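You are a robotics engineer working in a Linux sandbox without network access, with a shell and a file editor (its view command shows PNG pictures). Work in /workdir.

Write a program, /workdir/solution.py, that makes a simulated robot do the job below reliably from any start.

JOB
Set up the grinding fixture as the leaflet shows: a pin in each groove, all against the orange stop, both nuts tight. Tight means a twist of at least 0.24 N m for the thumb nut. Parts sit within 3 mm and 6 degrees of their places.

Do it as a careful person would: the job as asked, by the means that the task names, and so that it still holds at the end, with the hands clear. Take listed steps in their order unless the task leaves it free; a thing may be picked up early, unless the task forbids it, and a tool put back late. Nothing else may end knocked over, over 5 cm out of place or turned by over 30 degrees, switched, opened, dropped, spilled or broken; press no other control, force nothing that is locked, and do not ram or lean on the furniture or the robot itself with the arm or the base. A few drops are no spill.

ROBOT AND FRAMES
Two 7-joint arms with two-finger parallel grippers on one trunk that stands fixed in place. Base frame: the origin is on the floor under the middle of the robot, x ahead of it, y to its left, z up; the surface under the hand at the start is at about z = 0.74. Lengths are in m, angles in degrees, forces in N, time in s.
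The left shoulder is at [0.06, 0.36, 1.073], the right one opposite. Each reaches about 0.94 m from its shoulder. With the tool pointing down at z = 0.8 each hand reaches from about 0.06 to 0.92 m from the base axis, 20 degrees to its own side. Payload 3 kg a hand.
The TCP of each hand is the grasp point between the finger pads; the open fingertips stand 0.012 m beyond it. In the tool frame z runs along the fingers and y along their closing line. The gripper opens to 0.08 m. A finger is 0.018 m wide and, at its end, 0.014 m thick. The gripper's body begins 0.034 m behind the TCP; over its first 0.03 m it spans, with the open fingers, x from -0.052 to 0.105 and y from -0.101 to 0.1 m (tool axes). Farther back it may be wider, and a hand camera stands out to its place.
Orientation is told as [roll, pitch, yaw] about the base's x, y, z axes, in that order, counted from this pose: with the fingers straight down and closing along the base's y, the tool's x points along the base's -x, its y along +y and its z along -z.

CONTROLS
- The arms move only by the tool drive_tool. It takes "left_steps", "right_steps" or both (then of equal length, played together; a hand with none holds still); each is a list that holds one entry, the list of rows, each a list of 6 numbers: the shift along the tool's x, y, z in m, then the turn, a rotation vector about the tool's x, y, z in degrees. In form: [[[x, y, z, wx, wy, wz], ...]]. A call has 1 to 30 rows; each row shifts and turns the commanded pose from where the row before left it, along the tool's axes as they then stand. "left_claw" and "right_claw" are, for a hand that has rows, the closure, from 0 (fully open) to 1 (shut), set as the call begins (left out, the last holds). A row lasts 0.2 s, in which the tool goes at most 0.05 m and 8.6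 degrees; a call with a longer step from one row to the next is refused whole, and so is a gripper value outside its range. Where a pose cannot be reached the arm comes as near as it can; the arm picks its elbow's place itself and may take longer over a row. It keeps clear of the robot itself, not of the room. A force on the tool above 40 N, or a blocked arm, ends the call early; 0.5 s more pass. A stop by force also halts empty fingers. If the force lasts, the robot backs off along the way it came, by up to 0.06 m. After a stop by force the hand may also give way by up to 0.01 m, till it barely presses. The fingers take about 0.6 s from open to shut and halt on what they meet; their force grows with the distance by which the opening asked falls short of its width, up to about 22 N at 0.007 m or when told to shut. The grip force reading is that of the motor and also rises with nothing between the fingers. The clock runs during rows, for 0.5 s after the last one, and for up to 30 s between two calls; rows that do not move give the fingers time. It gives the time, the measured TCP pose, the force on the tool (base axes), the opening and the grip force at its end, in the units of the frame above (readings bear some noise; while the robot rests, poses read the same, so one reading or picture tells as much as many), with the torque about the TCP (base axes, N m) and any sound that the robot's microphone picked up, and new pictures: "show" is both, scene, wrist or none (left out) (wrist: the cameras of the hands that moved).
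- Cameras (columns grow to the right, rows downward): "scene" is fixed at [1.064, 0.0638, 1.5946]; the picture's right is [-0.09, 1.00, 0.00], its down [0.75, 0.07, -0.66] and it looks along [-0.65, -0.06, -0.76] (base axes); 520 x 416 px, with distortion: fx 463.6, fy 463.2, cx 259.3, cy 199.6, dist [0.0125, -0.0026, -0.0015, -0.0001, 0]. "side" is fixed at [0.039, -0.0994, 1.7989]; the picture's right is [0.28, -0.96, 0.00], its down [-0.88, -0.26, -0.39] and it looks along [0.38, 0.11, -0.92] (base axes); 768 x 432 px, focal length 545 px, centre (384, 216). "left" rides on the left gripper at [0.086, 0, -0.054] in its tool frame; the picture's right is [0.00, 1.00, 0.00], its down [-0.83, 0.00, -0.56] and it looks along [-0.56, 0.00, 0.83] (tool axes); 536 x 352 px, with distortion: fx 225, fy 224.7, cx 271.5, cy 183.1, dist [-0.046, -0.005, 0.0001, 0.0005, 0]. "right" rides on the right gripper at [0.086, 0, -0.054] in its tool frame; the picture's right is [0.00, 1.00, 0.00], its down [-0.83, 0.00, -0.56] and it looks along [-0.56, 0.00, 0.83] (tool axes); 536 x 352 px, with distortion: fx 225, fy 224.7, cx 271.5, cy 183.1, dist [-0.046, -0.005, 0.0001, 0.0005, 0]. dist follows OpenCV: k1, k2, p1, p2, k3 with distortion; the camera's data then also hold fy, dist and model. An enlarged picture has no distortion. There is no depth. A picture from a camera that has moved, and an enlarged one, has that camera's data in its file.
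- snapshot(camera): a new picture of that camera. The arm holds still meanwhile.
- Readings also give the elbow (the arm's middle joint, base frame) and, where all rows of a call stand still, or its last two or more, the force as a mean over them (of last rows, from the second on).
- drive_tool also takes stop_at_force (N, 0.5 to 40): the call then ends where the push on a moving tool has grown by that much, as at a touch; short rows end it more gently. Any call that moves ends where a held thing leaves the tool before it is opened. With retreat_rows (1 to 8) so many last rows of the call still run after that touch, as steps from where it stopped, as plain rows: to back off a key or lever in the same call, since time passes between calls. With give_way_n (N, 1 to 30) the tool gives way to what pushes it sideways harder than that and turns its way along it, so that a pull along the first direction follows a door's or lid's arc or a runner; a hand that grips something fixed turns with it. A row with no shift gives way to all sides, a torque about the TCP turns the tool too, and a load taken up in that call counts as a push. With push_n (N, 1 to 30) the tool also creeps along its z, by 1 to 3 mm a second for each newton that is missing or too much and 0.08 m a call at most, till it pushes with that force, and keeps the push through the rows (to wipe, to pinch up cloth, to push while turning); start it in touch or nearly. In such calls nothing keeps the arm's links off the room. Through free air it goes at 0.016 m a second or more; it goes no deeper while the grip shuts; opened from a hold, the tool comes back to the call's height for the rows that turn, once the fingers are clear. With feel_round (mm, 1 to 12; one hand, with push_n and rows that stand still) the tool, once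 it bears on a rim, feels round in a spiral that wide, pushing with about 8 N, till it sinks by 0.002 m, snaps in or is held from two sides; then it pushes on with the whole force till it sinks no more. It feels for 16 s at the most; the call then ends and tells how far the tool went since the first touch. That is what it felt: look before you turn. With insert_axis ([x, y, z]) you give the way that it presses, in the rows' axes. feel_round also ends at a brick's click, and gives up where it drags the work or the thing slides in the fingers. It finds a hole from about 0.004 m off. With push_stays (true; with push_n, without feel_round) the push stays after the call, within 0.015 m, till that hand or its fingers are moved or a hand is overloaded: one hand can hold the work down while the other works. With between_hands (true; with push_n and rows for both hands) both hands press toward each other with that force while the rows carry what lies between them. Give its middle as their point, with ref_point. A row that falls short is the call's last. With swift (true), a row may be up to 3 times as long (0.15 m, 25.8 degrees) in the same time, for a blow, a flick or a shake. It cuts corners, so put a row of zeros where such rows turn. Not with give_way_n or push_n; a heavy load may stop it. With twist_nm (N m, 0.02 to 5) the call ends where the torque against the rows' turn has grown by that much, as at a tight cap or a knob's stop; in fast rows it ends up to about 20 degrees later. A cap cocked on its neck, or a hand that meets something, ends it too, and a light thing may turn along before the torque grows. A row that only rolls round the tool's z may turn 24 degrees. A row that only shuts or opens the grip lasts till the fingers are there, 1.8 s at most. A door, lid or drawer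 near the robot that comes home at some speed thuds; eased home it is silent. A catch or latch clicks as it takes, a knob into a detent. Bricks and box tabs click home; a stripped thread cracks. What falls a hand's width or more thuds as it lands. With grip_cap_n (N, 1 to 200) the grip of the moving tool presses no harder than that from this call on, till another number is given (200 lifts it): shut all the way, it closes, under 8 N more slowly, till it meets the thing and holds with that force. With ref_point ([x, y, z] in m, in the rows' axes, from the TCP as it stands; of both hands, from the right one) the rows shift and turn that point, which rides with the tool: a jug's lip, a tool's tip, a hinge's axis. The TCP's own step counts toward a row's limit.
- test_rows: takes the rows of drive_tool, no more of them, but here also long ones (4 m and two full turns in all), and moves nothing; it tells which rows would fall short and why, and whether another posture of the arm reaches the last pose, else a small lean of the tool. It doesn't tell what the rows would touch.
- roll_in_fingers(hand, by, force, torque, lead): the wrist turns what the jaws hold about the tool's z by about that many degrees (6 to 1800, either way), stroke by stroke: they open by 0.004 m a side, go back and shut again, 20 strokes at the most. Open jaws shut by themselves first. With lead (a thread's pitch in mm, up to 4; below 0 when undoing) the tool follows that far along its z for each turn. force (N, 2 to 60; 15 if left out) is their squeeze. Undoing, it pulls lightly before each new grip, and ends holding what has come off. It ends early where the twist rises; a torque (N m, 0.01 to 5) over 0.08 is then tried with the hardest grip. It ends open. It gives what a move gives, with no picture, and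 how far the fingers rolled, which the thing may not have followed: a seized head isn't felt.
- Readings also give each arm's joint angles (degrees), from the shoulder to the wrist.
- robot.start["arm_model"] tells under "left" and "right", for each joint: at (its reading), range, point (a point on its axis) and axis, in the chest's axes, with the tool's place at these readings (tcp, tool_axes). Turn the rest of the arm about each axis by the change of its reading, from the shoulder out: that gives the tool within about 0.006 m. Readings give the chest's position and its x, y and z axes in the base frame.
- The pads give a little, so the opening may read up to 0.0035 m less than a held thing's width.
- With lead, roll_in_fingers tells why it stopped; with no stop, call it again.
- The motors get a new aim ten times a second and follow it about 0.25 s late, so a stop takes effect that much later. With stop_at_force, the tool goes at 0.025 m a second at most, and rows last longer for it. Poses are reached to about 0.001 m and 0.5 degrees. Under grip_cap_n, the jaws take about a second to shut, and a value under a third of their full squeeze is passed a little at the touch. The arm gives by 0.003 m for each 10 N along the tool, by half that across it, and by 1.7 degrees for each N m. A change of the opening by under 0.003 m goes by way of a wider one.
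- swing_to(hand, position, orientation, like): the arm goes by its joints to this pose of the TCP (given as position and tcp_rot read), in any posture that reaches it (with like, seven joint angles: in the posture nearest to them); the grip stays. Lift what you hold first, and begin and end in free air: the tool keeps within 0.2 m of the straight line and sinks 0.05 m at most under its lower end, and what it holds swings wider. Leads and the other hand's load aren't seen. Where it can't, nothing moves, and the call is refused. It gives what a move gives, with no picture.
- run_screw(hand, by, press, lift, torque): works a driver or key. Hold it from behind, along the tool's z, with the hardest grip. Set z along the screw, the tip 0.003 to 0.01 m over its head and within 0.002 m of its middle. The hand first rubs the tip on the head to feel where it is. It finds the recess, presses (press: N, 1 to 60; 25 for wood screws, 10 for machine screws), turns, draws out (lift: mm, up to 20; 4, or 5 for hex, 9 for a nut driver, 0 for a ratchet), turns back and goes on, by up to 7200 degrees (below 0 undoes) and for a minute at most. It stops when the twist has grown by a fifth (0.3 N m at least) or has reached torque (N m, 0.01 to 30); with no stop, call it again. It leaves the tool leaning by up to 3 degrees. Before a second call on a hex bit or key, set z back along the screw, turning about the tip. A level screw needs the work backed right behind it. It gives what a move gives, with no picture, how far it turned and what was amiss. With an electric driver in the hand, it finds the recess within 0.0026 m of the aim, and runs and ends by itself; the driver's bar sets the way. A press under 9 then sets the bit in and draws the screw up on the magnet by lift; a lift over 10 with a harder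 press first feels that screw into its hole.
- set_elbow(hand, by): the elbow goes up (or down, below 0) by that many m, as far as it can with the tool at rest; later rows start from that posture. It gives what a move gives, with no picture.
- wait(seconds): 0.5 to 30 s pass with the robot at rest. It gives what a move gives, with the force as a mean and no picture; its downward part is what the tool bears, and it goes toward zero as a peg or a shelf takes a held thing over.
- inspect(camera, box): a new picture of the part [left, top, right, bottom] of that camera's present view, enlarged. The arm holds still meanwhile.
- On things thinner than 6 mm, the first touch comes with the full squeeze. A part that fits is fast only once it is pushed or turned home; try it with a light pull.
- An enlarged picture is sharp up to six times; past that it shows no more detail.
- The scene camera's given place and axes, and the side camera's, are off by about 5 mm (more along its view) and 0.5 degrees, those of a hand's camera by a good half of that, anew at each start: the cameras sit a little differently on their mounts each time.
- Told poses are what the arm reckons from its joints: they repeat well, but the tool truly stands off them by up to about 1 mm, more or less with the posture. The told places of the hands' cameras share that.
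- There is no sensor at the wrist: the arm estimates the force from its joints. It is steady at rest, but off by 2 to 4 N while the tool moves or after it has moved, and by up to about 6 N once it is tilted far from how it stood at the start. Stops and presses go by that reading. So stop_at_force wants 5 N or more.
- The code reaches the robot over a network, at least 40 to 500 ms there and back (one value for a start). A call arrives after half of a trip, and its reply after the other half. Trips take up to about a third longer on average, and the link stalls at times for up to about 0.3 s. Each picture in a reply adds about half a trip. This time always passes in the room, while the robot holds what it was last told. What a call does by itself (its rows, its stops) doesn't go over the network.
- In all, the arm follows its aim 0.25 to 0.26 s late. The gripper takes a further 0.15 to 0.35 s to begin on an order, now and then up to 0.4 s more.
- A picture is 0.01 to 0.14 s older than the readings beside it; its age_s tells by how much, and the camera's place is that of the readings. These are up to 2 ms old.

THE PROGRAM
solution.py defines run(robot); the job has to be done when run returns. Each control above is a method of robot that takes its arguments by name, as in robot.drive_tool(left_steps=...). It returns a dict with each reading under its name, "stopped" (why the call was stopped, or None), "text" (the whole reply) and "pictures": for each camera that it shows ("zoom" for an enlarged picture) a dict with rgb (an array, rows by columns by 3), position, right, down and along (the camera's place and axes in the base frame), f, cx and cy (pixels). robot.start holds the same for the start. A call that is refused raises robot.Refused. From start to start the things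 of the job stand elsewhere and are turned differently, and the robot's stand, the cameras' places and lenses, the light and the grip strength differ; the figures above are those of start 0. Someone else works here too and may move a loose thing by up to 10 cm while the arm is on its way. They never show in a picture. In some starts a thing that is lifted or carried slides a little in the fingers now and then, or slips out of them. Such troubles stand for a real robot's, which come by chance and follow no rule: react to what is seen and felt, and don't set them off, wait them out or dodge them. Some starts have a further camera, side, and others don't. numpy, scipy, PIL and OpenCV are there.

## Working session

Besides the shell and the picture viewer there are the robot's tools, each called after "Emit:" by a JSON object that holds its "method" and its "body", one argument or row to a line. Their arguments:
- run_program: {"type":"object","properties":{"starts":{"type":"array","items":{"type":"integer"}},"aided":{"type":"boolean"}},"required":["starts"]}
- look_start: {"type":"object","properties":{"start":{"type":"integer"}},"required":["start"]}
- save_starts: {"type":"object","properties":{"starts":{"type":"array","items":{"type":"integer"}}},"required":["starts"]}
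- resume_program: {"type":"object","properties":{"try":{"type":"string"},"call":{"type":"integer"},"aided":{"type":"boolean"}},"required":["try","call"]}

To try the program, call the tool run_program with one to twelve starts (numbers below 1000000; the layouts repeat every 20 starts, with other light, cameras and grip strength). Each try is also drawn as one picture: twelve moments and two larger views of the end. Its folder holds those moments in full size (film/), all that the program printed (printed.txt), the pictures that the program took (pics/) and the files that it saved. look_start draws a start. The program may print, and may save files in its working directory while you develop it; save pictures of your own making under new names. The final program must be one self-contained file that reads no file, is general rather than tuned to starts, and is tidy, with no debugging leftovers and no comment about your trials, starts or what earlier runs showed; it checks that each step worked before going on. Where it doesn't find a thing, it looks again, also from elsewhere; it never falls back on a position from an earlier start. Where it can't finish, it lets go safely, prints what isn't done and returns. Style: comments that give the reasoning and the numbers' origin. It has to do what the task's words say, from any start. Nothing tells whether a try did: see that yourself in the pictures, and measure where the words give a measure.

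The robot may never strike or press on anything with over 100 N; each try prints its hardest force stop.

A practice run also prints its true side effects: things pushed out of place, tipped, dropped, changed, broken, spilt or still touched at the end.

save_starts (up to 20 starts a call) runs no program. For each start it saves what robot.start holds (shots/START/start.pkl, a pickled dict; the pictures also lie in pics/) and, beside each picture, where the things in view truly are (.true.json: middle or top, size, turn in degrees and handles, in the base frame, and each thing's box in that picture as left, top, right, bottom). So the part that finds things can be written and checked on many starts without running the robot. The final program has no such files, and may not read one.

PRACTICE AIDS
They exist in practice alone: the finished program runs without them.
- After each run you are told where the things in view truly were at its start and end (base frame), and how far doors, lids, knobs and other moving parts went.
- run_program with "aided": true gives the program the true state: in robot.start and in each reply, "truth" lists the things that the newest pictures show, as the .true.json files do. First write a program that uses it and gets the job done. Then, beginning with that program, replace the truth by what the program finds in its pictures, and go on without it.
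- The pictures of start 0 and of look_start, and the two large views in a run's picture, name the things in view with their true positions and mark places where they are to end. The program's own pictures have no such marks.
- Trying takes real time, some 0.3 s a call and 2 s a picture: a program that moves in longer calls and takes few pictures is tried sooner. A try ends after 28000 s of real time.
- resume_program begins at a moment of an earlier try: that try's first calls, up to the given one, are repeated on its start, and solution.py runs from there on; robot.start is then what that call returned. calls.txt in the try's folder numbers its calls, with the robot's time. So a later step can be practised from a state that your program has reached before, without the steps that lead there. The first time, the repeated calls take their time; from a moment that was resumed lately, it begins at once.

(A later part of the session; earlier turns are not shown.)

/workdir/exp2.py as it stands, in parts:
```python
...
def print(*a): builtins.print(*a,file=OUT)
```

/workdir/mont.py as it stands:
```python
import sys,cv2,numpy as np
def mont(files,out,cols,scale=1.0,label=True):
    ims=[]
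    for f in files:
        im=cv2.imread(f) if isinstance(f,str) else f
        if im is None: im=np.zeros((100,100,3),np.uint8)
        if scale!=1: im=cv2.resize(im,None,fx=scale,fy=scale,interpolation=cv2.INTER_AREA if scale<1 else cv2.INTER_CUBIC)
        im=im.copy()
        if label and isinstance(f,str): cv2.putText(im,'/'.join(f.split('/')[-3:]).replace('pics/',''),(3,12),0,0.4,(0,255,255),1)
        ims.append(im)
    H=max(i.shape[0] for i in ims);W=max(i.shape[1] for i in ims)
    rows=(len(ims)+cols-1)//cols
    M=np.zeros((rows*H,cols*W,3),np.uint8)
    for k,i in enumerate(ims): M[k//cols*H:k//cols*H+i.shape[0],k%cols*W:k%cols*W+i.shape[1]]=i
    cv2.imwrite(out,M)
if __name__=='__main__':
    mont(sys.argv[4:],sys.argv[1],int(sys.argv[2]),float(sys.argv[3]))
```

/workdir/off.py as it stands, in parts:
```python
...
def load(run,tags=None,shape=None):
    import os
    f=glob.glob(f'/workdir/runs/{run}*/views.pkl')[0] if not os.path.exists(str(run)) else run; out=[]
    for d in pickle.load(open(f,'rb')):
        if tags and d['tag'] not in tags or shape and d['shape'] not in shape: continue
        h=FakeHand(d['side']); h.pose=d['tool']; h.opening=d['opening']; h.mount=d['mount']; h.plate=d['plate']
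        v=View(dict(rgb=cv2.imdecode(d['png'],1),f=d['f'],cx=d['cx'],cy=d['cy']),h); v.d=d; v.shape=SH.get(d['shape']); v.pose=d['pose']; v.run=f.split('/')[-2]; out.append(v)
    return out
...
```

```bash
cd /workdir; cat src/g_job.py src/z_dev.py off.py
```

```text
# ---------------------------------------------------------------------------------------------
# The job
# ---------------------------------------------------------------------------------------------

CLEAR_HEIGHT = PLATE_TOP + STUD_TOP + 0.016      # what is higher than this passes over the fixture
HOLE_DEPTH, SLOT_DEPTH = 0.012, 0.012
PIN_BED = 0.0179
PIN_SHORT = 0.022


def raised(pose, by):
    return shift(z=by) @ pose


class Job:
    def __init__(self, robot):
        self.robot = robot
        self.hands = self.right, self.left = Hand(robot, "right"), Hand(robot, "left")
        self.working = None              # the hand that is over the table
        self.parts, self.fixed = [], []
        self.plate = self.rack = None

    def obstacles(self, without=None):
        table = [box((0, 1.5), (-1, 1), (TABLE - 0.1, TABLE - 0.002))]
        return table + self.fixed + [b for part in self.parts if part is not without for b in part.boxes]

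    # -- moving ---------------------------------------------------------------------------------

    def over(self, tool, load=()):
        """The pose straight above this one in which hand and load pass over the fixture."""
        lowest = corners(hand_boxes(tool, 0.04) + moved(tool, load))[:, 2].min()
        return raised(tool, max(0.0, CLEAR_HEIGHT - lowest))

    def travel(self, hand, goal, load=(), opening=None):
        """Up, across and down to the goal, by way of a point nearer the robot if need be."""
        if self.working not in (None, hand):
            self.park(self.working)
        self.working = hand
        start, end = self.over(hand.pose, load), self.over(goal, load)
        middle = hand.between(start, end, 0.01)
        middle = self.over(middle[len(middle) // 2], load)
        routes = [[start, end]] + [[start, shift(x, 0, z) @ middle, end]
                                   for z in (0, 0.05, 0.12) for x in (0, -0.06, 0.06, -0.12, 0.12)]
        for route in routes:
            poses = [pose for a, b in zip(route, route[1:]) for pose in hand.between(a, b, 0.03)]
            if all(hand.wrist(pose)[0] > 0.22
                   and clearance(hand_boxes(pose, FULL_OPENING) + moved(pose, load), self.fixed) > 0.008
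                   for pose in poses):
                break
        else:
            raise Trouble("there is no free way for the %s hand" % hand.side)
        route = [pose for pose, before in zip(route + [goal], [hand.pose] + route) if not np.allclose(pose, before)]
        stopped = hand.move(*route, opening=opening)
        if not stopped and hand.miss(goal) > 0.003:
            stopped = hand.move(goal)
        if stopped or hand.miss(goal) > 0.004:
            raise Trouble("the %s hand did not get there (%s)" % (hand.side, stopped or "out of reach"))

    def park(self, hand):
        self.working = hand
        self.travel(hand, hand.rest)
        self.working = None

    # -- looking --------------------------------------------------------------------------------

    def overlook(self, hand, x, y, lean):
        """Pictures from 0.36 m above the table, which is over the leaflet's top."""
        tool = tool_pose((0, 0, 0), 0, lean)
        self.travel(hand, shift(*np.array([x, y, 1.10]) - (tool @ hand.mount)[:3, 3]) @ tool, opening=FULL_OPENING)
        return hand.look()

    def survey(self):
        self.working = self.working or self.right
        return [view for hand, y in ((self.left, 0.3), (self.right, -0.3), (self.right, 0.0))
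                for x, lean in ((0.44, 20), (0.62, 0)) for view in self.overlook(hand, x, y, lean)]

    def calibrate(self, hand):
        """Learn where the camera sits on the hand, and where the plate lies for this arm."""
        views, plates = [], []
        for x, y, z, yaw, lean in ((-0.04, 0, 0.144, 0, 0), (-0.10, -0.08, 0.174, 0, -20), (0, -0.03, 0.164, 90, 0),
                                   (-0.07, 0.04, 0.164, 90, 25), (-0.02, -0.04, 0.174, 170, 0)):
            tool = tool_pose(self.plate[:3, 3] + (x, -hand.sign * y, z), -hand.sign * yaw, lean)
            while hand.strain(tool) > 2:
                tool = shift(*0.01 * unit(hand.shoulder - tool[:3, 3]) * [1, 1, 0]) @ tool
            self.travel(hand, tool)
            view = hand.look(corners(moved(self.plate, [box(PLATE_X, PLATE_Y, (0, 0))])) + 0.0)
            plate = search_pose(view, PLATE, self.plate, (0.014, 0.014, 0.008, 0, 0, 3), pitch=0.002)
            plate, share = fit_pose([view], PLATE, plate, (0.004, 0.004, 0.004, 1, 1, 1),
                                    windows=(2, 1.5, 1, 0.7, 0.5, 0.4, 0.4))
            keep('cal', [view], PLATE, plate, share=share)  # DEV
            if share > 0.65:
                views.append(view)
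                plates.append(plate)
        if len(views) < 3:
            raise Trouble("the %s camera does not see the plate well" % hand.side)
        hand.mount, hand.plate, residual = solve_mount(views, plates, hand.mount, self.plate)
        dev('CAL', hand.side, len(views), residual * 1e3, hand.plate[:3, 3] * 1e3, rotation_vector(hand.plate))  # DEV

    def find_everything(self):
        views = self.survey()
        keep('survey', views)  # DEV
        area = (0.2, 1.05), (-0.65, 0.65)
        coarse, fine = Chart(views, *area, 0.003), Chart(views, *area)
        _, x, y, yaw = coarse.find(LOOKS[PLATE], 1, least=0.45)[0]
        self.plate = flat(x, y, PLATE_TOP, wrap(yaw))
        self.fixed = moved(self.plate, PLATE.boxes)
        for _, x, y, yaw in coarse.find(LOOKS[LEAFLET], 1, self.fixed, 0.7):
            self.fixed += moved(flat(x, y, TABLE, yaw), LEAFLET.boxes)
            dev('LEAFLET', x, y, yaw)  # DEV
        for hand in self.hands:
            self.calibrate(hand)
        self.plate = self.right.plate
        self.fixed[:len(PLATE.boxes)] = moved(self.plate, PLATE.boxes)
        for shape, count in ((RACK, 1), (BRASS, 1), (STOP, 1), (VEE, 2), (NUT, 2), (COLLAR, 2), (DOWEL, 4)):
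            chart = fine if shape.round else coarse
            for score, x, y, yaw in chart.find(LOOKS[shape], count, self.obstacles()[1:], 0.5):
                pose = flat(x, y, TABLE, yaw)
                if not shape.round:
                    view = max(views, key=lambda v: len(v.edges(shape, pose, ())[0]) / v.pixel_size(pose[:3, 3]))
                    pose = search_pose(view, shape, pose, (0.007, 0.007, 0, 0, 0, 5))
                dev('FOUND', shape.name, score, pose[:2, 3] * 1e3, heading(pose))  # DEV
                if shape is RACK:
                    self.rack = pose
                    self.fixed += moved(pose, RACK.boxes)
                    self.parts += [Part(PIN, pose @ shift(0, y, RACK_BED)) for y in RACK_PLACES]
                else:
                    self.parts.append(Part(shape, pose))

    def measure_rack(self):
        hand = self.left if self.rack[1, 3] > 0 else self.right
        yaw = wrap(heading(self.rack), 180)
        self.travel(hand, flat(*self.rack[:3, 3], yaw) @ tool_pose((-0.03, 0, 0.15), 0))
        view = hand.look_at(RACK, self.rack, 0.025)
        rack = search_pose(view, RACK, self.rack, (0.008, 0.008, 0, 0, 0, 4))
        rack, share = fit_pose([view], RACK, rack, (0.003, 0.003, 0.0005, 0, 0, 2))
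        keep('rack', [view], RACK, rack, share=share)  # DEV
        dev('RACK', share, delta(self.rack, rack))  # DEV
        self.fixed[-len(RACK.boxes):] = moved(rack, RACK.boxes)
        self.rack = rack
        for part, y in zip([part for part in self.parts if part.shape is PIN], RACK_PLACES):
            pose = search_pose(view, PIN, rack @ shift(0, y, RACK_BED), (0.006, 0, 0, 0, 0, 0), pitch=0.0005)
            part.pose, share = fit_pose([view], PIN, pose, (0.001, 0.0003, 0, 0, 0, 0))
            dev('PIN', share, delta(rack @ shift(0, y, RACK_BED), part.pose))  # DEV

    # -- picking and placing --------------------------------------------------------------------

    def pick(self, part, plan):
        """Take the part; returns its pose in the tool's frame."""
        hand, shape = plan.hand, part.shape
        opening = shape.size[1] + 2 * PLAY
        self.travel(hand, self.over(plan.pick @ plan.grip), opening=opening)
        others = self.obstacles(part)[1:] if shape is not PIN else ()
        high = hand.look_at(shape, plan.pick, 0.012)
        turning = 0 if shape.round else 3
        pose = search_pose(high, shape, plan.pick, (0.007, 0.007, 0, 0, 0, turning), others)
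        pose, share = fit_pose([high], shape, pose, (0.003, 0.003, 0.0005, 0, 0, turning), others)
        keep('high', [high], shape, pose, share=share)  # DEV
        dev('HIGH', shape.name, share, delta(plan.pick, pose))  # DEV
        if share < 0.4:
            raise Trouble("the %s is not where it was" % shape.name)
        grasp = pose @ plan.grip
        if hand.move(raised(grasp, 0.028)):
            raise Trouble("the hand met something")
        low = hand.look_at(shape, pose, 0.004)
        before = pose  # DEV
        pose, share = fit_pose([high, low], shape, pose, (0.002, 0.002, 0.001, 0, 0, turning), others)
        keep('low', [low], shape, pose, share=share)  # DEV
        dev('LOW', shape.name, share, delta(before, pose), 'z', pose[2, 3] * 1e3)  # DEV
        grasp = pose @ plan.grip
        if hand.move(grasp, step=0.01, stop_at_force=10):
            raise Trouble("the hand met something")
        dev('GRASP', delta(grasp, hand.pose))  # DEV
        hand.set_fingers(0)
        if abs(hand.opening - shape.size[1] + 0.0015) > 0.003:
            raise Trouble("the fingers missed the %s" % shape.name)
        # The pads have brought the part to their middle and, if it is long, into line.
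        held = inverse(hand.pose) @ pose
        middle = apply(held, (plan.grip[0, 3], 0, plan.grip[2, 3]))
        return shift(middle[0], 0, middle[2]) @ inverse(plan.grip) if not shape.round else shift(y=-middle[1]) @ held

    def in_hand(self, hand, shape, held):
        """Measure the part's pose in the fingers."""
        view = hand.look_at(shape, hand.pose @ held, 0.006)
        turning = 0 if shape.round else 2
        pose, share = fit_pose([view], shape, hand.pose @ held, (0.0005, 0.001, 0.0005, 0.5, 1, turning),
                               windows=(1, 0.7, 0.5, 0.4, 0.4))
        keep('held', [view], shape, pose, share=share, prior=hand.pose @ held)  # DEV
        dev('HELD', shape.name, share, delta(hand.pose @ held, pose))  # DEV
        return inverse(hand.pose) @ pose

    def place(self, part, plan, held, entry):
        """Lower the held part into its place; entry is how high above that it first engages."""
        hand, shape = plan.hand, part.shape
        load = moved(held, shape.boxes)
        self.travel(hand, raised(plan.place @ inverse(held), entry + 0.014), load)
        held = self.in_hand(hand, shape, held)
        if hand.opening < shape.size[1] - 0.004:
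            raise Trouble("lost")
        seat = plan.place @ inverse(held)
        for height in (0.007, 0.002):
            hand.move(raised(seat, entry + height))
            dev('ABOVE', delta(raised(plan.place, entry + height), hand.pose @ held))  # DEV
        if shape is NUT:
            return held
        hand.move(raised(seat, -0.004 if shape is not PIN else 0), step=0.002, stop_at_force=8)
        dev('SEAT', shape.name, delta(plan.place, hand.pose @ held))  # DEV
        return held

    def let_go(self, hand, part, held):
        part.pose = hand.pose @ held
        hand.set_fingers(part.shape.size[1] + 2 * PLAY)

    def check(self, hand, part, goal):
        hand.move(self.over(raised(hand.pose, 0.04)))
        view = hand.look_at(part.shape, goal)
        turning = 0 if part.shape.round else 2
        others = [(middle, half - 0.001) for other in self.parts if other is not part for middle, half in other.boxes]
        pose, share = fit_pose([view], part.shape, goal, (0.001, 0.001, 0.002, 1, 1, turning), others)
        keep('check', [view], part.shape, pose, share=share, prior=goal)  # DEV
        dev('CHECK', part.shape.name, share, delta(goal, pose))  # DEV
        part.pose = pose

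    def fit(self, shape, spot, entry):
        """Put one of the loose parts of this kind in the spot, given in the plate's frame."""
        plans = [(plan_move(self.hands, shape, part.pose, lambda hand: hand.plate @ spot, self.obstacles(part),
                            shape is NUT), part) for part in self.parts if part.shape is shape and not part.placed]
        plan, part = min(plans, key=lambda option: option[0].cost)
        if plan.hand is None:
            raise Trouble("no arm can bring the %s to its place" % shape.name)
        hand = plan.hand
        dev('PLAN', shape.name, hand.side, plan.cost, plan.grip[:3, 3] * 1e3, 'lean', np.degrees(np.arcsin(-plan.grip[0, 2])), 'yaws', hand.yaw(plan.pick @ plan.grip), hand.yaw(plan.place @ plan.grip))  # DEV
        held = self.pick(part, plan)
        held = self.place(part, plan, held, entry)
        if shape is NUT:
            self.tighten(hand, part, plan, held)
        else:
            self.let_go(hand, part, held)
        goal = plan.place
        if shape is PIN:
            goal = goal @ shift(x=PIN_SHORT)
            self.push_home(hand, goal, plan)
        self.check(hand, part, goal)
        part.placed = True

    def push_home(self, hand, goal, plan):
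        tool = plan.place @ plan.grip
        behind = shift(*apply(plan.place, (-0.075 - 0.014, 0, plan.grip[2, 3])) - tool[:3, 3]) @ tool
        hand.move(behind)
        hand.set_fingers(0)
        way = goal[:3, 0]
        hand.move(shift(*way * (PIN_SHORT + 0.001)) @ behind, step=0.005, stop_at_force=8)
        hand.move(shift(*way * (PIN_SHORT + 0.0055)) @ behind, step=0.001, stop_at_force=6)
        dev('PUSH', delta(shift(*way * (PIN_SHORT + 0.0055)) @ behind, hand.pose))  # DEV
        hand.move(shift(*way * (PIN_SHORT - 0.004)) @ behind)

    def tighten(self, hand, part, plan, held):
        seat = plan.place @ inverse(held)
        hand.move(raised(seat, 0.004), step=0.001, stop_at_force=6)
        dev('NUT on', delta(plan.place, hand.pose @ held))  # DEV
        for _ in range(3):
            hand.reading = self.robot.roll_in_fingers(hand=hand.side, by=1800, force=15, torque=0.35, lead=1.5)
            dev('ROLL', hand.reading['text'][:600], delta(plan.place, hand.pose @ held))  # DEV
            if hand.reading["stopped"]:
                break
        hand.set_fingers(0.045)

    def assemble(self):
        self.find_everything()
        for x, y in itertools.product((VEE_X, -VEE_X), (-STUD_Y, STUD_Y)):
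            self.fit(DOWEL, flat(x, y, -HOLE_DEPTH), HOLE_DEPTH)
        for x in (VEE_X, -VEE_X):
            self.fit(VEE, flat(x, 0, 0, 90), 0.032 - HOLE_DEPTH)
        self.fit(STOP, flat(SLOT_X, 0, -SLOT_DEPTH, 90), SLOT_DEPTH)
        self.measure_rack()
        for y in GROOVES:
            self.fit(PIN, flat(SLOT_X - 0.007 - 0.075 - PIN_SHORT, y, PIN_BED), 0.003)
        bed = PIN_BED + 2 * PIN_RADIUS
        self.fit(BRASS, flat(0, 0, bed, 90), STUD_TOP - bed)
        for shape, height in ((COLLAR, bed + 0.016), (NUT, bed + 0.032)):
            for y in (-STUD_Y, STUD_Y):
                self.fit(shape, flat(0, y, height), STUD_TOP - height)


def run(robot):
    job = Job(robot)
    try:
        job.assemble()
    except Trouble as trouble:
        print("Not done:", trouble)
        keep('trouble', job.working.look())  # DEV
        dev('TROUBLE', trouble)  # DEV
    if job.working:
        job.park(job.working)


# DEV-ONLY
import pickle, time, traceback
DEV_LOG, DEV_VIEWS = [], []
def fmt(v): return np.array2string(np.asarray(v, float), precision=2, suppress_small=True, max_line_width=300)
def dev(*a): DEV_LOG.append(' '.join(fmt(x) if isinstance(x, np.ndarray) else ('%.3f' % x if isinstance(x, float) else str(x)) for x in a))
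DEV_CALLS = [0]
def trace(hand, options):
    r = hand.reading; s = hand.side
    dev('   #%d' % DEV_CALLS[0], 't%.0f' % r['time_s'], s[0], np.array(r[s + '_position']) * 1e3, r[s + '_tcp_rot'], 'F', r[s + '_contact_force'], 'w', r[s + '_grip_width'], {k: v for k, v in options.items()}, (r['stopped'] or '').replace('the commanded pose now lies on the row', '').replace("'s line, as far along as the tool got", ''), r.get('sound') or r.get('sounds') or '')
def delta(a, b):
    d = inverse(a) @ b
    return fmt(d[:3, 3] * 1e3) + fmt(rotation_vector(d))
def keep(tag, views, shape=None, pose=None, **more):
    for v in views:
        DEV_VIEWS.append(dict(tag=tag, png=cv2.imencode('.png', v.rgb.astype(np.uint8))[1], f=v.focal, cx=v.centre[0], cy=v.centre[1], side=v.hand.side, tool=v.tool, opening=v.opening, mount=v.hand.mount, plate=None, shape=shape and shape.name, pose=pose, call=DEV_CALLS[0], **more))
class Counting:
    def __init__(s, robot): s.robot = robot; s.start = robot.start; s.Refused = robot.Refused
    def __getattr__(s, k):
        def f(**kw):
            DEV_CALLS[0] += 1
            r = getattr(s.robot, k)(**kw)
            for line in r['text'].split('\n'):
                if any(w in line.lower() for w in ('sound', 'heard', 'rolled', 'felt', 'short', 'slip')): dev('      TEXT', line[:300])
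            return r
        return f
real_run = run
def run(robot):
    t0 = time.time()
    try: real_run(Counting(robot))
    except Exception: dev(traceback.format_exc()); print(traceback.format_exc()[-600:])
    finally:
        dev('real time', time.time() - t0, 'cpu', time.process_time())
        open('dev.txt', 'w').write('\n'.join(DEV_LOG) + '\n'); pickle.dump(DEV_VIEWS, open('views.pkl', 'wb'))
# offline helpers
import pickle,glob,numpy as np,cv2
src=''.join(open(f).read() for f in sorted(glob.glob('/workdir/src/[a-y]_*.py')))
exec(compile(src,'solution','exec'))
from mont import mont
A=np.radians(34.17)
MOUNT0=np.eye(4); MOUNT0[:3,:3]=np.array([[0,1,0],[-np.cos(A),0,-np.sin(A)],[-np.sin(A),0,np.cos(A)]]).T; MOUNT0[:3,3]=[0.0864,0,-0.0538]
class FakeHand:
    def __init__(s,side): s.side=side; s.mount=MOUNT0.copy(); s.opening=0.08; s.frame=np.eye(4)
    told=property(lambda s:s.pose)
def old(n):
    d=pickle.load(open(f'/workdir/data/s{n}.pkl','rb')); H={k:FakeHand(k) for k in('left','right')}; V=[]
    for p in d['log']:
        h=H[p['side']]; h.pose=np.eye(4); h.pose[:3,:3]=p['R']; h.pose[:3,3]=p['p']; v=View(p,h); v.tag=p['tag']; V.append(v)
    return d,H,V
def draw(view,items,k=1,blockers=(),gain=1):
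    im=cv2.resize(np.clip(view.rgb[...,::-1]*gain,0,255).astype(np.uint8),None,fx=k,fy=k,interpolation=cv2.INTER_CUBIC)
    for shape,pose in items:
        for u in view.edges(shape,pose,blockers)[1]:
            x,y=np.round((u+.5)*k-.5).astype(int); im[y,x]=(0,0,255)
            if k>1: im[y:y+2,x:x+2]=(0,0,255)
    return im
OLD=[0,3,6,7,9,11,12,13,15,17,18,25]
def old_cal(n):
    import os
    d,H,V=old(n); f=f'/workdir/data/cal{n}.pkl'
    if not os.path.exists(f):
        out={}
        for side in('right','left'):
            vs=[v for v in V if v.tag=='cal' and v.hand.side==side]; plate=flat(*d['C'][:2],PLATE_TOP)
            P=[fit_pose([v],PLATE,search_pose(v,PLATE,plate,[.014,.014,.008,0,0,2],pitch=.002),[.004,.004,.004,1,1,1],windows=(2,1.5,1,.7,.5,.4,.4))[0] for v in vs]
            out[side]=solve_mount(vs,P,H[side].mount,plate)[:2]
        pickle.dump(out,open(f,'wb'))
    for side,(m,p) in pickle.load(open(f,'rb')).items(): H[side].mount=m; H[side].plate=p
    return d,H,V
NAMES={'steel dowel':DOWEL,'orange end stop':STOP,'pin blank':PIN,'grooved vee bar':VEE,'spacer collar':COLLAR,'brass clamp bar':BRASS}
np.set_printoptions(precision=2,suppress=True,linewidth=200)
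SH={s.name:s for s in(PLATE,DOWEL,VEE,STOP,PIN,BRASS,COLLAR,NUT,RACK,HOLDER)}
def load(run,tags=None,shape=None):
    import os
    f=glob.glob(f'/workdir/runs/{run}*/views.pkl')[0] if not os.path.exists(str(run)) else run; out=[]
    for d in pickle.load(open(f,'rb')):
        if tags and d['tag'] not in tags or shape and d['shape'] not in shape: continue
        h=FakeHand(d['side']); h.pose=d['tool']; h.opening=d['opening']; h.mount=d['mount']; h.plate=d['plate']
        v=View(dict(rgb=cv2.imdecode(d['png'],1),f=d['f'],cx=d['cx'],cy=d['cy']),h); v.d=d; v.shape=SH.get(d['shape']); v.pose=d['pose']; v.run=f.split('/')[-2]; out.append(v)
    return out
def show(vs,cols=3,scale=.85,items=None,gain=1):
    ims=[]
    for v in vs:
        im=draw(v,items(v) if items else ([(v.shape,v.pose)] if v.shape else []),gain=gain); cv2.putText(im,'%s #%d %s %.2f'%(v.run,v.d['call'],v.d['tag'],v.d.get('share',0)),(5,16),0,.5,(0,255,255),1); ims.append(im)
    mont(ims,'/workdir/view/a.png',cols,scale)
```

View /workdir/start0/pics/000_scene.png

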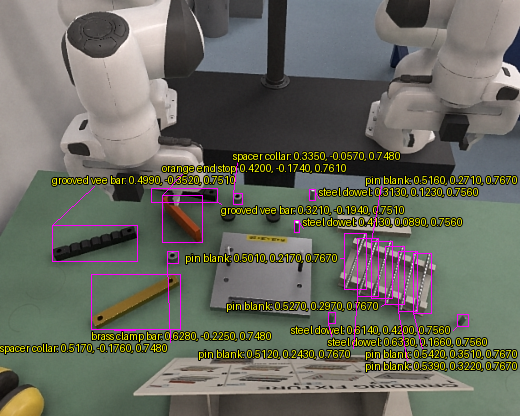

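View /workdir/start0/pics/000_side.png

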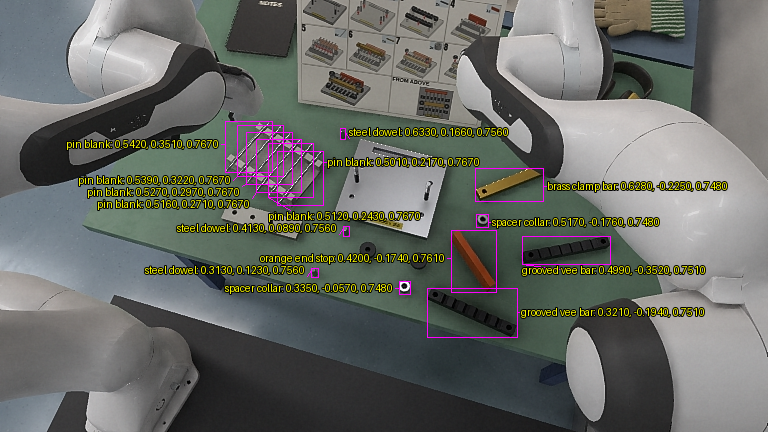

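```bash
cd /workdir; cat t8.py | head -50; ls shots/0/pics; python3 - <<'E'
import json,glob,collections
for n in range(20):
    T={}
    for f in glob.glob(f'shots/{n}/pics/*.true.json'):
        d=json.load(open(f))
        d=d['things'] if isinstance(d,dict) and 'things' in d else d
        for t in d:
            T[(t['name'],tuple(t.get('middle',t.get('top'))))]=t
    c=collections.Counter(k[0] for k in T)
    print(n,dict(c) if n<2 else list(c.values()), [k for k in c if k not in('steel dowel','pin blank','grooved vee bar','orange end stop','spacer collar','brass clamp bar')])
print(list(T.values())[0])
E
ls runs | tail -20
```

```text
from off import *
import time
for n in OLD[:6]:
    d,H,V=old_cal(n); vs=[v for v in V if v.tag=='survey']
    coarse=Chart(vs,(0.2,1.05),(-0.65,0.65),0.003); known=[]
    for shape,cnt in((PLATE,1),(LEAFLET,1),(RACK,1),(HOLDER,1),(BRASS,1),(STOP,1),(VEE,2)):
        for s,x,y,yaw in coarse.find(LOOKS[shape],cnt,known,0.5):
            pose=flat(x,y,PLATE_TOP if shape is PLATE else TABLE,yaw); known+=moved(pose,shape.boxes)
            if shape is HOLDER:
                good=[v for v in vs if len(v.edges(shape,pose,())[0])>200]
                v=min(good,key=lambda v:v.pixel_size(pose[:3,3])); p,sc=search_pose(v,shape,pose,(.004,.004,0,0,0,3))
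                top=Shape('h',(.164,.04,.024),[outline((-.082,.082),(-.02,.02),.024)])
                p,sh=fit_pose(good,top,p,(.003,.003,.01,0,0,2),windows=(3,2,2,1,1,1,.5)); print(n,'holder',round(s,2),round(sc,2),round(sh,2),p[:3,3]*1e3)
    t0=time.time(); hull,cl=coarse.table_and_clutter(known)
    print([(tuple(np.round(m[:2,3],2).tolist()),tuple(np.round(2*h*100).astype(int).tolist())) for m,h in cl],hull.min(0),hull.max(0),round(time.time()-t0,1))
000_left.json
000_left.png
000_left.true.json
000_right.json
000_right.png
000_right.true.json
000_scene.json
000_scene.png
000_scene.true.json
000_side.json
000_side.png
000_side.true.json
008_start12
008_start13
008_start15
008_start17
008_start18
008_start25
008_start3
008_start6
008_start7
008_start9
009_start0
010_start1
010_start2
010_start3
010_start4
010_start5
010_start8
011_start4
012_start4
013_start0Traceback (most recent call last):
  File "<stdin>", line 8, in <module>
TypeError: 'NoneType' object is not iterable
```

```bash
cd /workdir; python3 - <<'E'
import json,glob,collections
d=json.load(open('shots/0/pics/000_side.true.json')); print(type(d), str(d)[:900])
E
```

```text
<class 'dict'> {'time_s': 0.0, 'things': [{'name': 'steel dowel', 'centre': [0.313, 0.123, 0.756], 'size': [0.01, 0.01, 0.032], 'yaw': 120.0, 'tilt': 0, 'foot_top_z': [0.74, 0.772], 'box': [311, 268, 318, 277]}, {'name': 'steel dowel', 'centre': [0.614, 0.42, 0.756], 'size': [0.01, 0.01, 0.032], 'yaw': 34.0, 'tilt': 0, 'foot_top_z': [0.74, 0.772]}, {'name': 'steel dowel', 'centre': [0.633, 0.166, 0.756], 'size': [0.01, 0.01, 0.032], 'yaw': 76.0, 'tilt': 0, 'foot_top_z': [0.74, 0.772], 'box': [340, 128, 345, 139]}, {'name': 'steel dowel', 'centre': [0.413, 0.089, 0.756], 'size': [0.01, 0.01, 0.032], 'yaw': -173.0, 'tilt': 0, 'foot_top_z':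 [0.74, 0.772], 'box': [343, 226, 349, 236]}, {'name': 'grooved vee bar', 'centre': [0.499, -0.352, 0.751], 'size': [0.176, 0.02, 0.022], 'yaw': -63.0, 'tilt': 0, 'foot_top_z': [0.74, 0.762], 'box': [522, 236, 610, 264]}, {'name': 'grooved vee bar', 'centre': [0.321, -0
```

```bash
cd /workdir; cat x_nut.py; grep -v "^ *#" runs/012_start4/dev.txt | tail -22 | cut -c1-260; ls runs/012_start4; grep -E "^ *#" runs/012_start4/dev.txt | tail -12 | cut -c1-250
```

```text
def real_run(robot):
    robot.start['pictures']={'right':robot.snapshot(camera='right')['pictures']['right']}; h=Hand(robot,'right'); top=h.pose
    def M(): return h.reading['right_moment'][2]
    def roll(deg,per,lead=1.5e-3,**k):
        n=int(round(abs(deg)/per)); y0=h.yaw(h.pose)
        st=h.call([[0,0,lead*deg/n/360,0,0,deg/n]]*n+[STILL]*2,**k)
        return '%.0f/%.2f%s'%(y0-h.yaw(h.pose),M(),'S' if st else '')
    def state(): return 'z%.1f F%s'%(h.pose[2,3]*1e3,fmt(h.reading['right_contact_force']))
    def back(to,z):
        h.set_fingers(0.044); h.move(tool_pose((top[0,3],top[1,3],z),to)); m=M(); h.set_fingers(0); return 'm0 %.2f %.2f'%(m,M())
    az=h.wrist(top)[2]; hi=az+45+140
    z=top[2,3]
    print(roll(170,20),state()); z-=170/360*1.5e-3
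    for i in range(7):
        b=back(hi,z); r=roll(280,20,twist_nm=0.3); z-=280/360*1.5e-3; print(b,r,state())
        if 'S' in r: break
    print(back(hi,z),[roll(15,3) for i in range(14)],state())
    print(back(az+45,z),[roll(-4,1) for i in range(10)],state())
real time 292.552 cpu 0.817
calls.txt
dev.txt
film
film.png
pics
printed.txt
solution.py
views.pkl
   #57 t654 r [630.1 -50.8 831.1] [-0.2, 0.0, 73.2] F [-0.1, -1.9, 2.7] w 0.044 {}  
   #58 t656 r [629.7 -50.7 831.1] [-0.2, 0.0, 73.3] F [-2.5, -2.6, 5.0] w 0.034 {'right_claw': 1.0}  
   #59 t658 r [629.7 -50.7 831.2] [-0.3, 0.0, 77.0] F [-0.3, -1.3, 2.5] w 0.034 {}  
   #60 t659 r [629.7 -50.8 831.3] [0.0, -0.1, 81.1] F [0.3, -0.5, 2.7] w 0.034 {}  
   #61 t661 r [629.7 -50.7 831.4] [0.0, -0.1, 85.0] F [-0.7, -1.6, 5.3] w 0.034 {}  
   #62 t663 r [629.7 -50.7 831.4] [0.0, 0.0, 88.7] F [1.8, -1.8, 3.4] w 0.034 {}  
   #63 t665 r [629.7 -50.7 831.4] [0.0, 0.0, 92.9] F [0.7, -1.5, 3.2] w 0.034 {}  
   #64 t666 r [629.7 -50.7 831.4] [0.0, 0.0, 97.1] F [-0.5, -2.7, 5.5] w 0.034 {}  
   #65 t668 r [629.7 -50.7 831.4] [0.0, 0.1, 101.2] F [0.1, -0.7, 3.4] w 0.034 {}  
   #66 t670 r [629.7 -50.7 831.4] [0.0, 0.1, 105.2] F [-0.5, -2.3, 5.3] w 0.034 {}  
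   #67 t672 r [629.7 -50.8 831.4] [0.0, 0.0, 108.9] F [1.6, -0.6, 1.2] w 0.034 {}  
   #68 t673 r [629.7 -50.8 831.5] [0.0, 0.1, 112.8] F [-1.6, -3.4, 4.0] w 0.034 {}  
```

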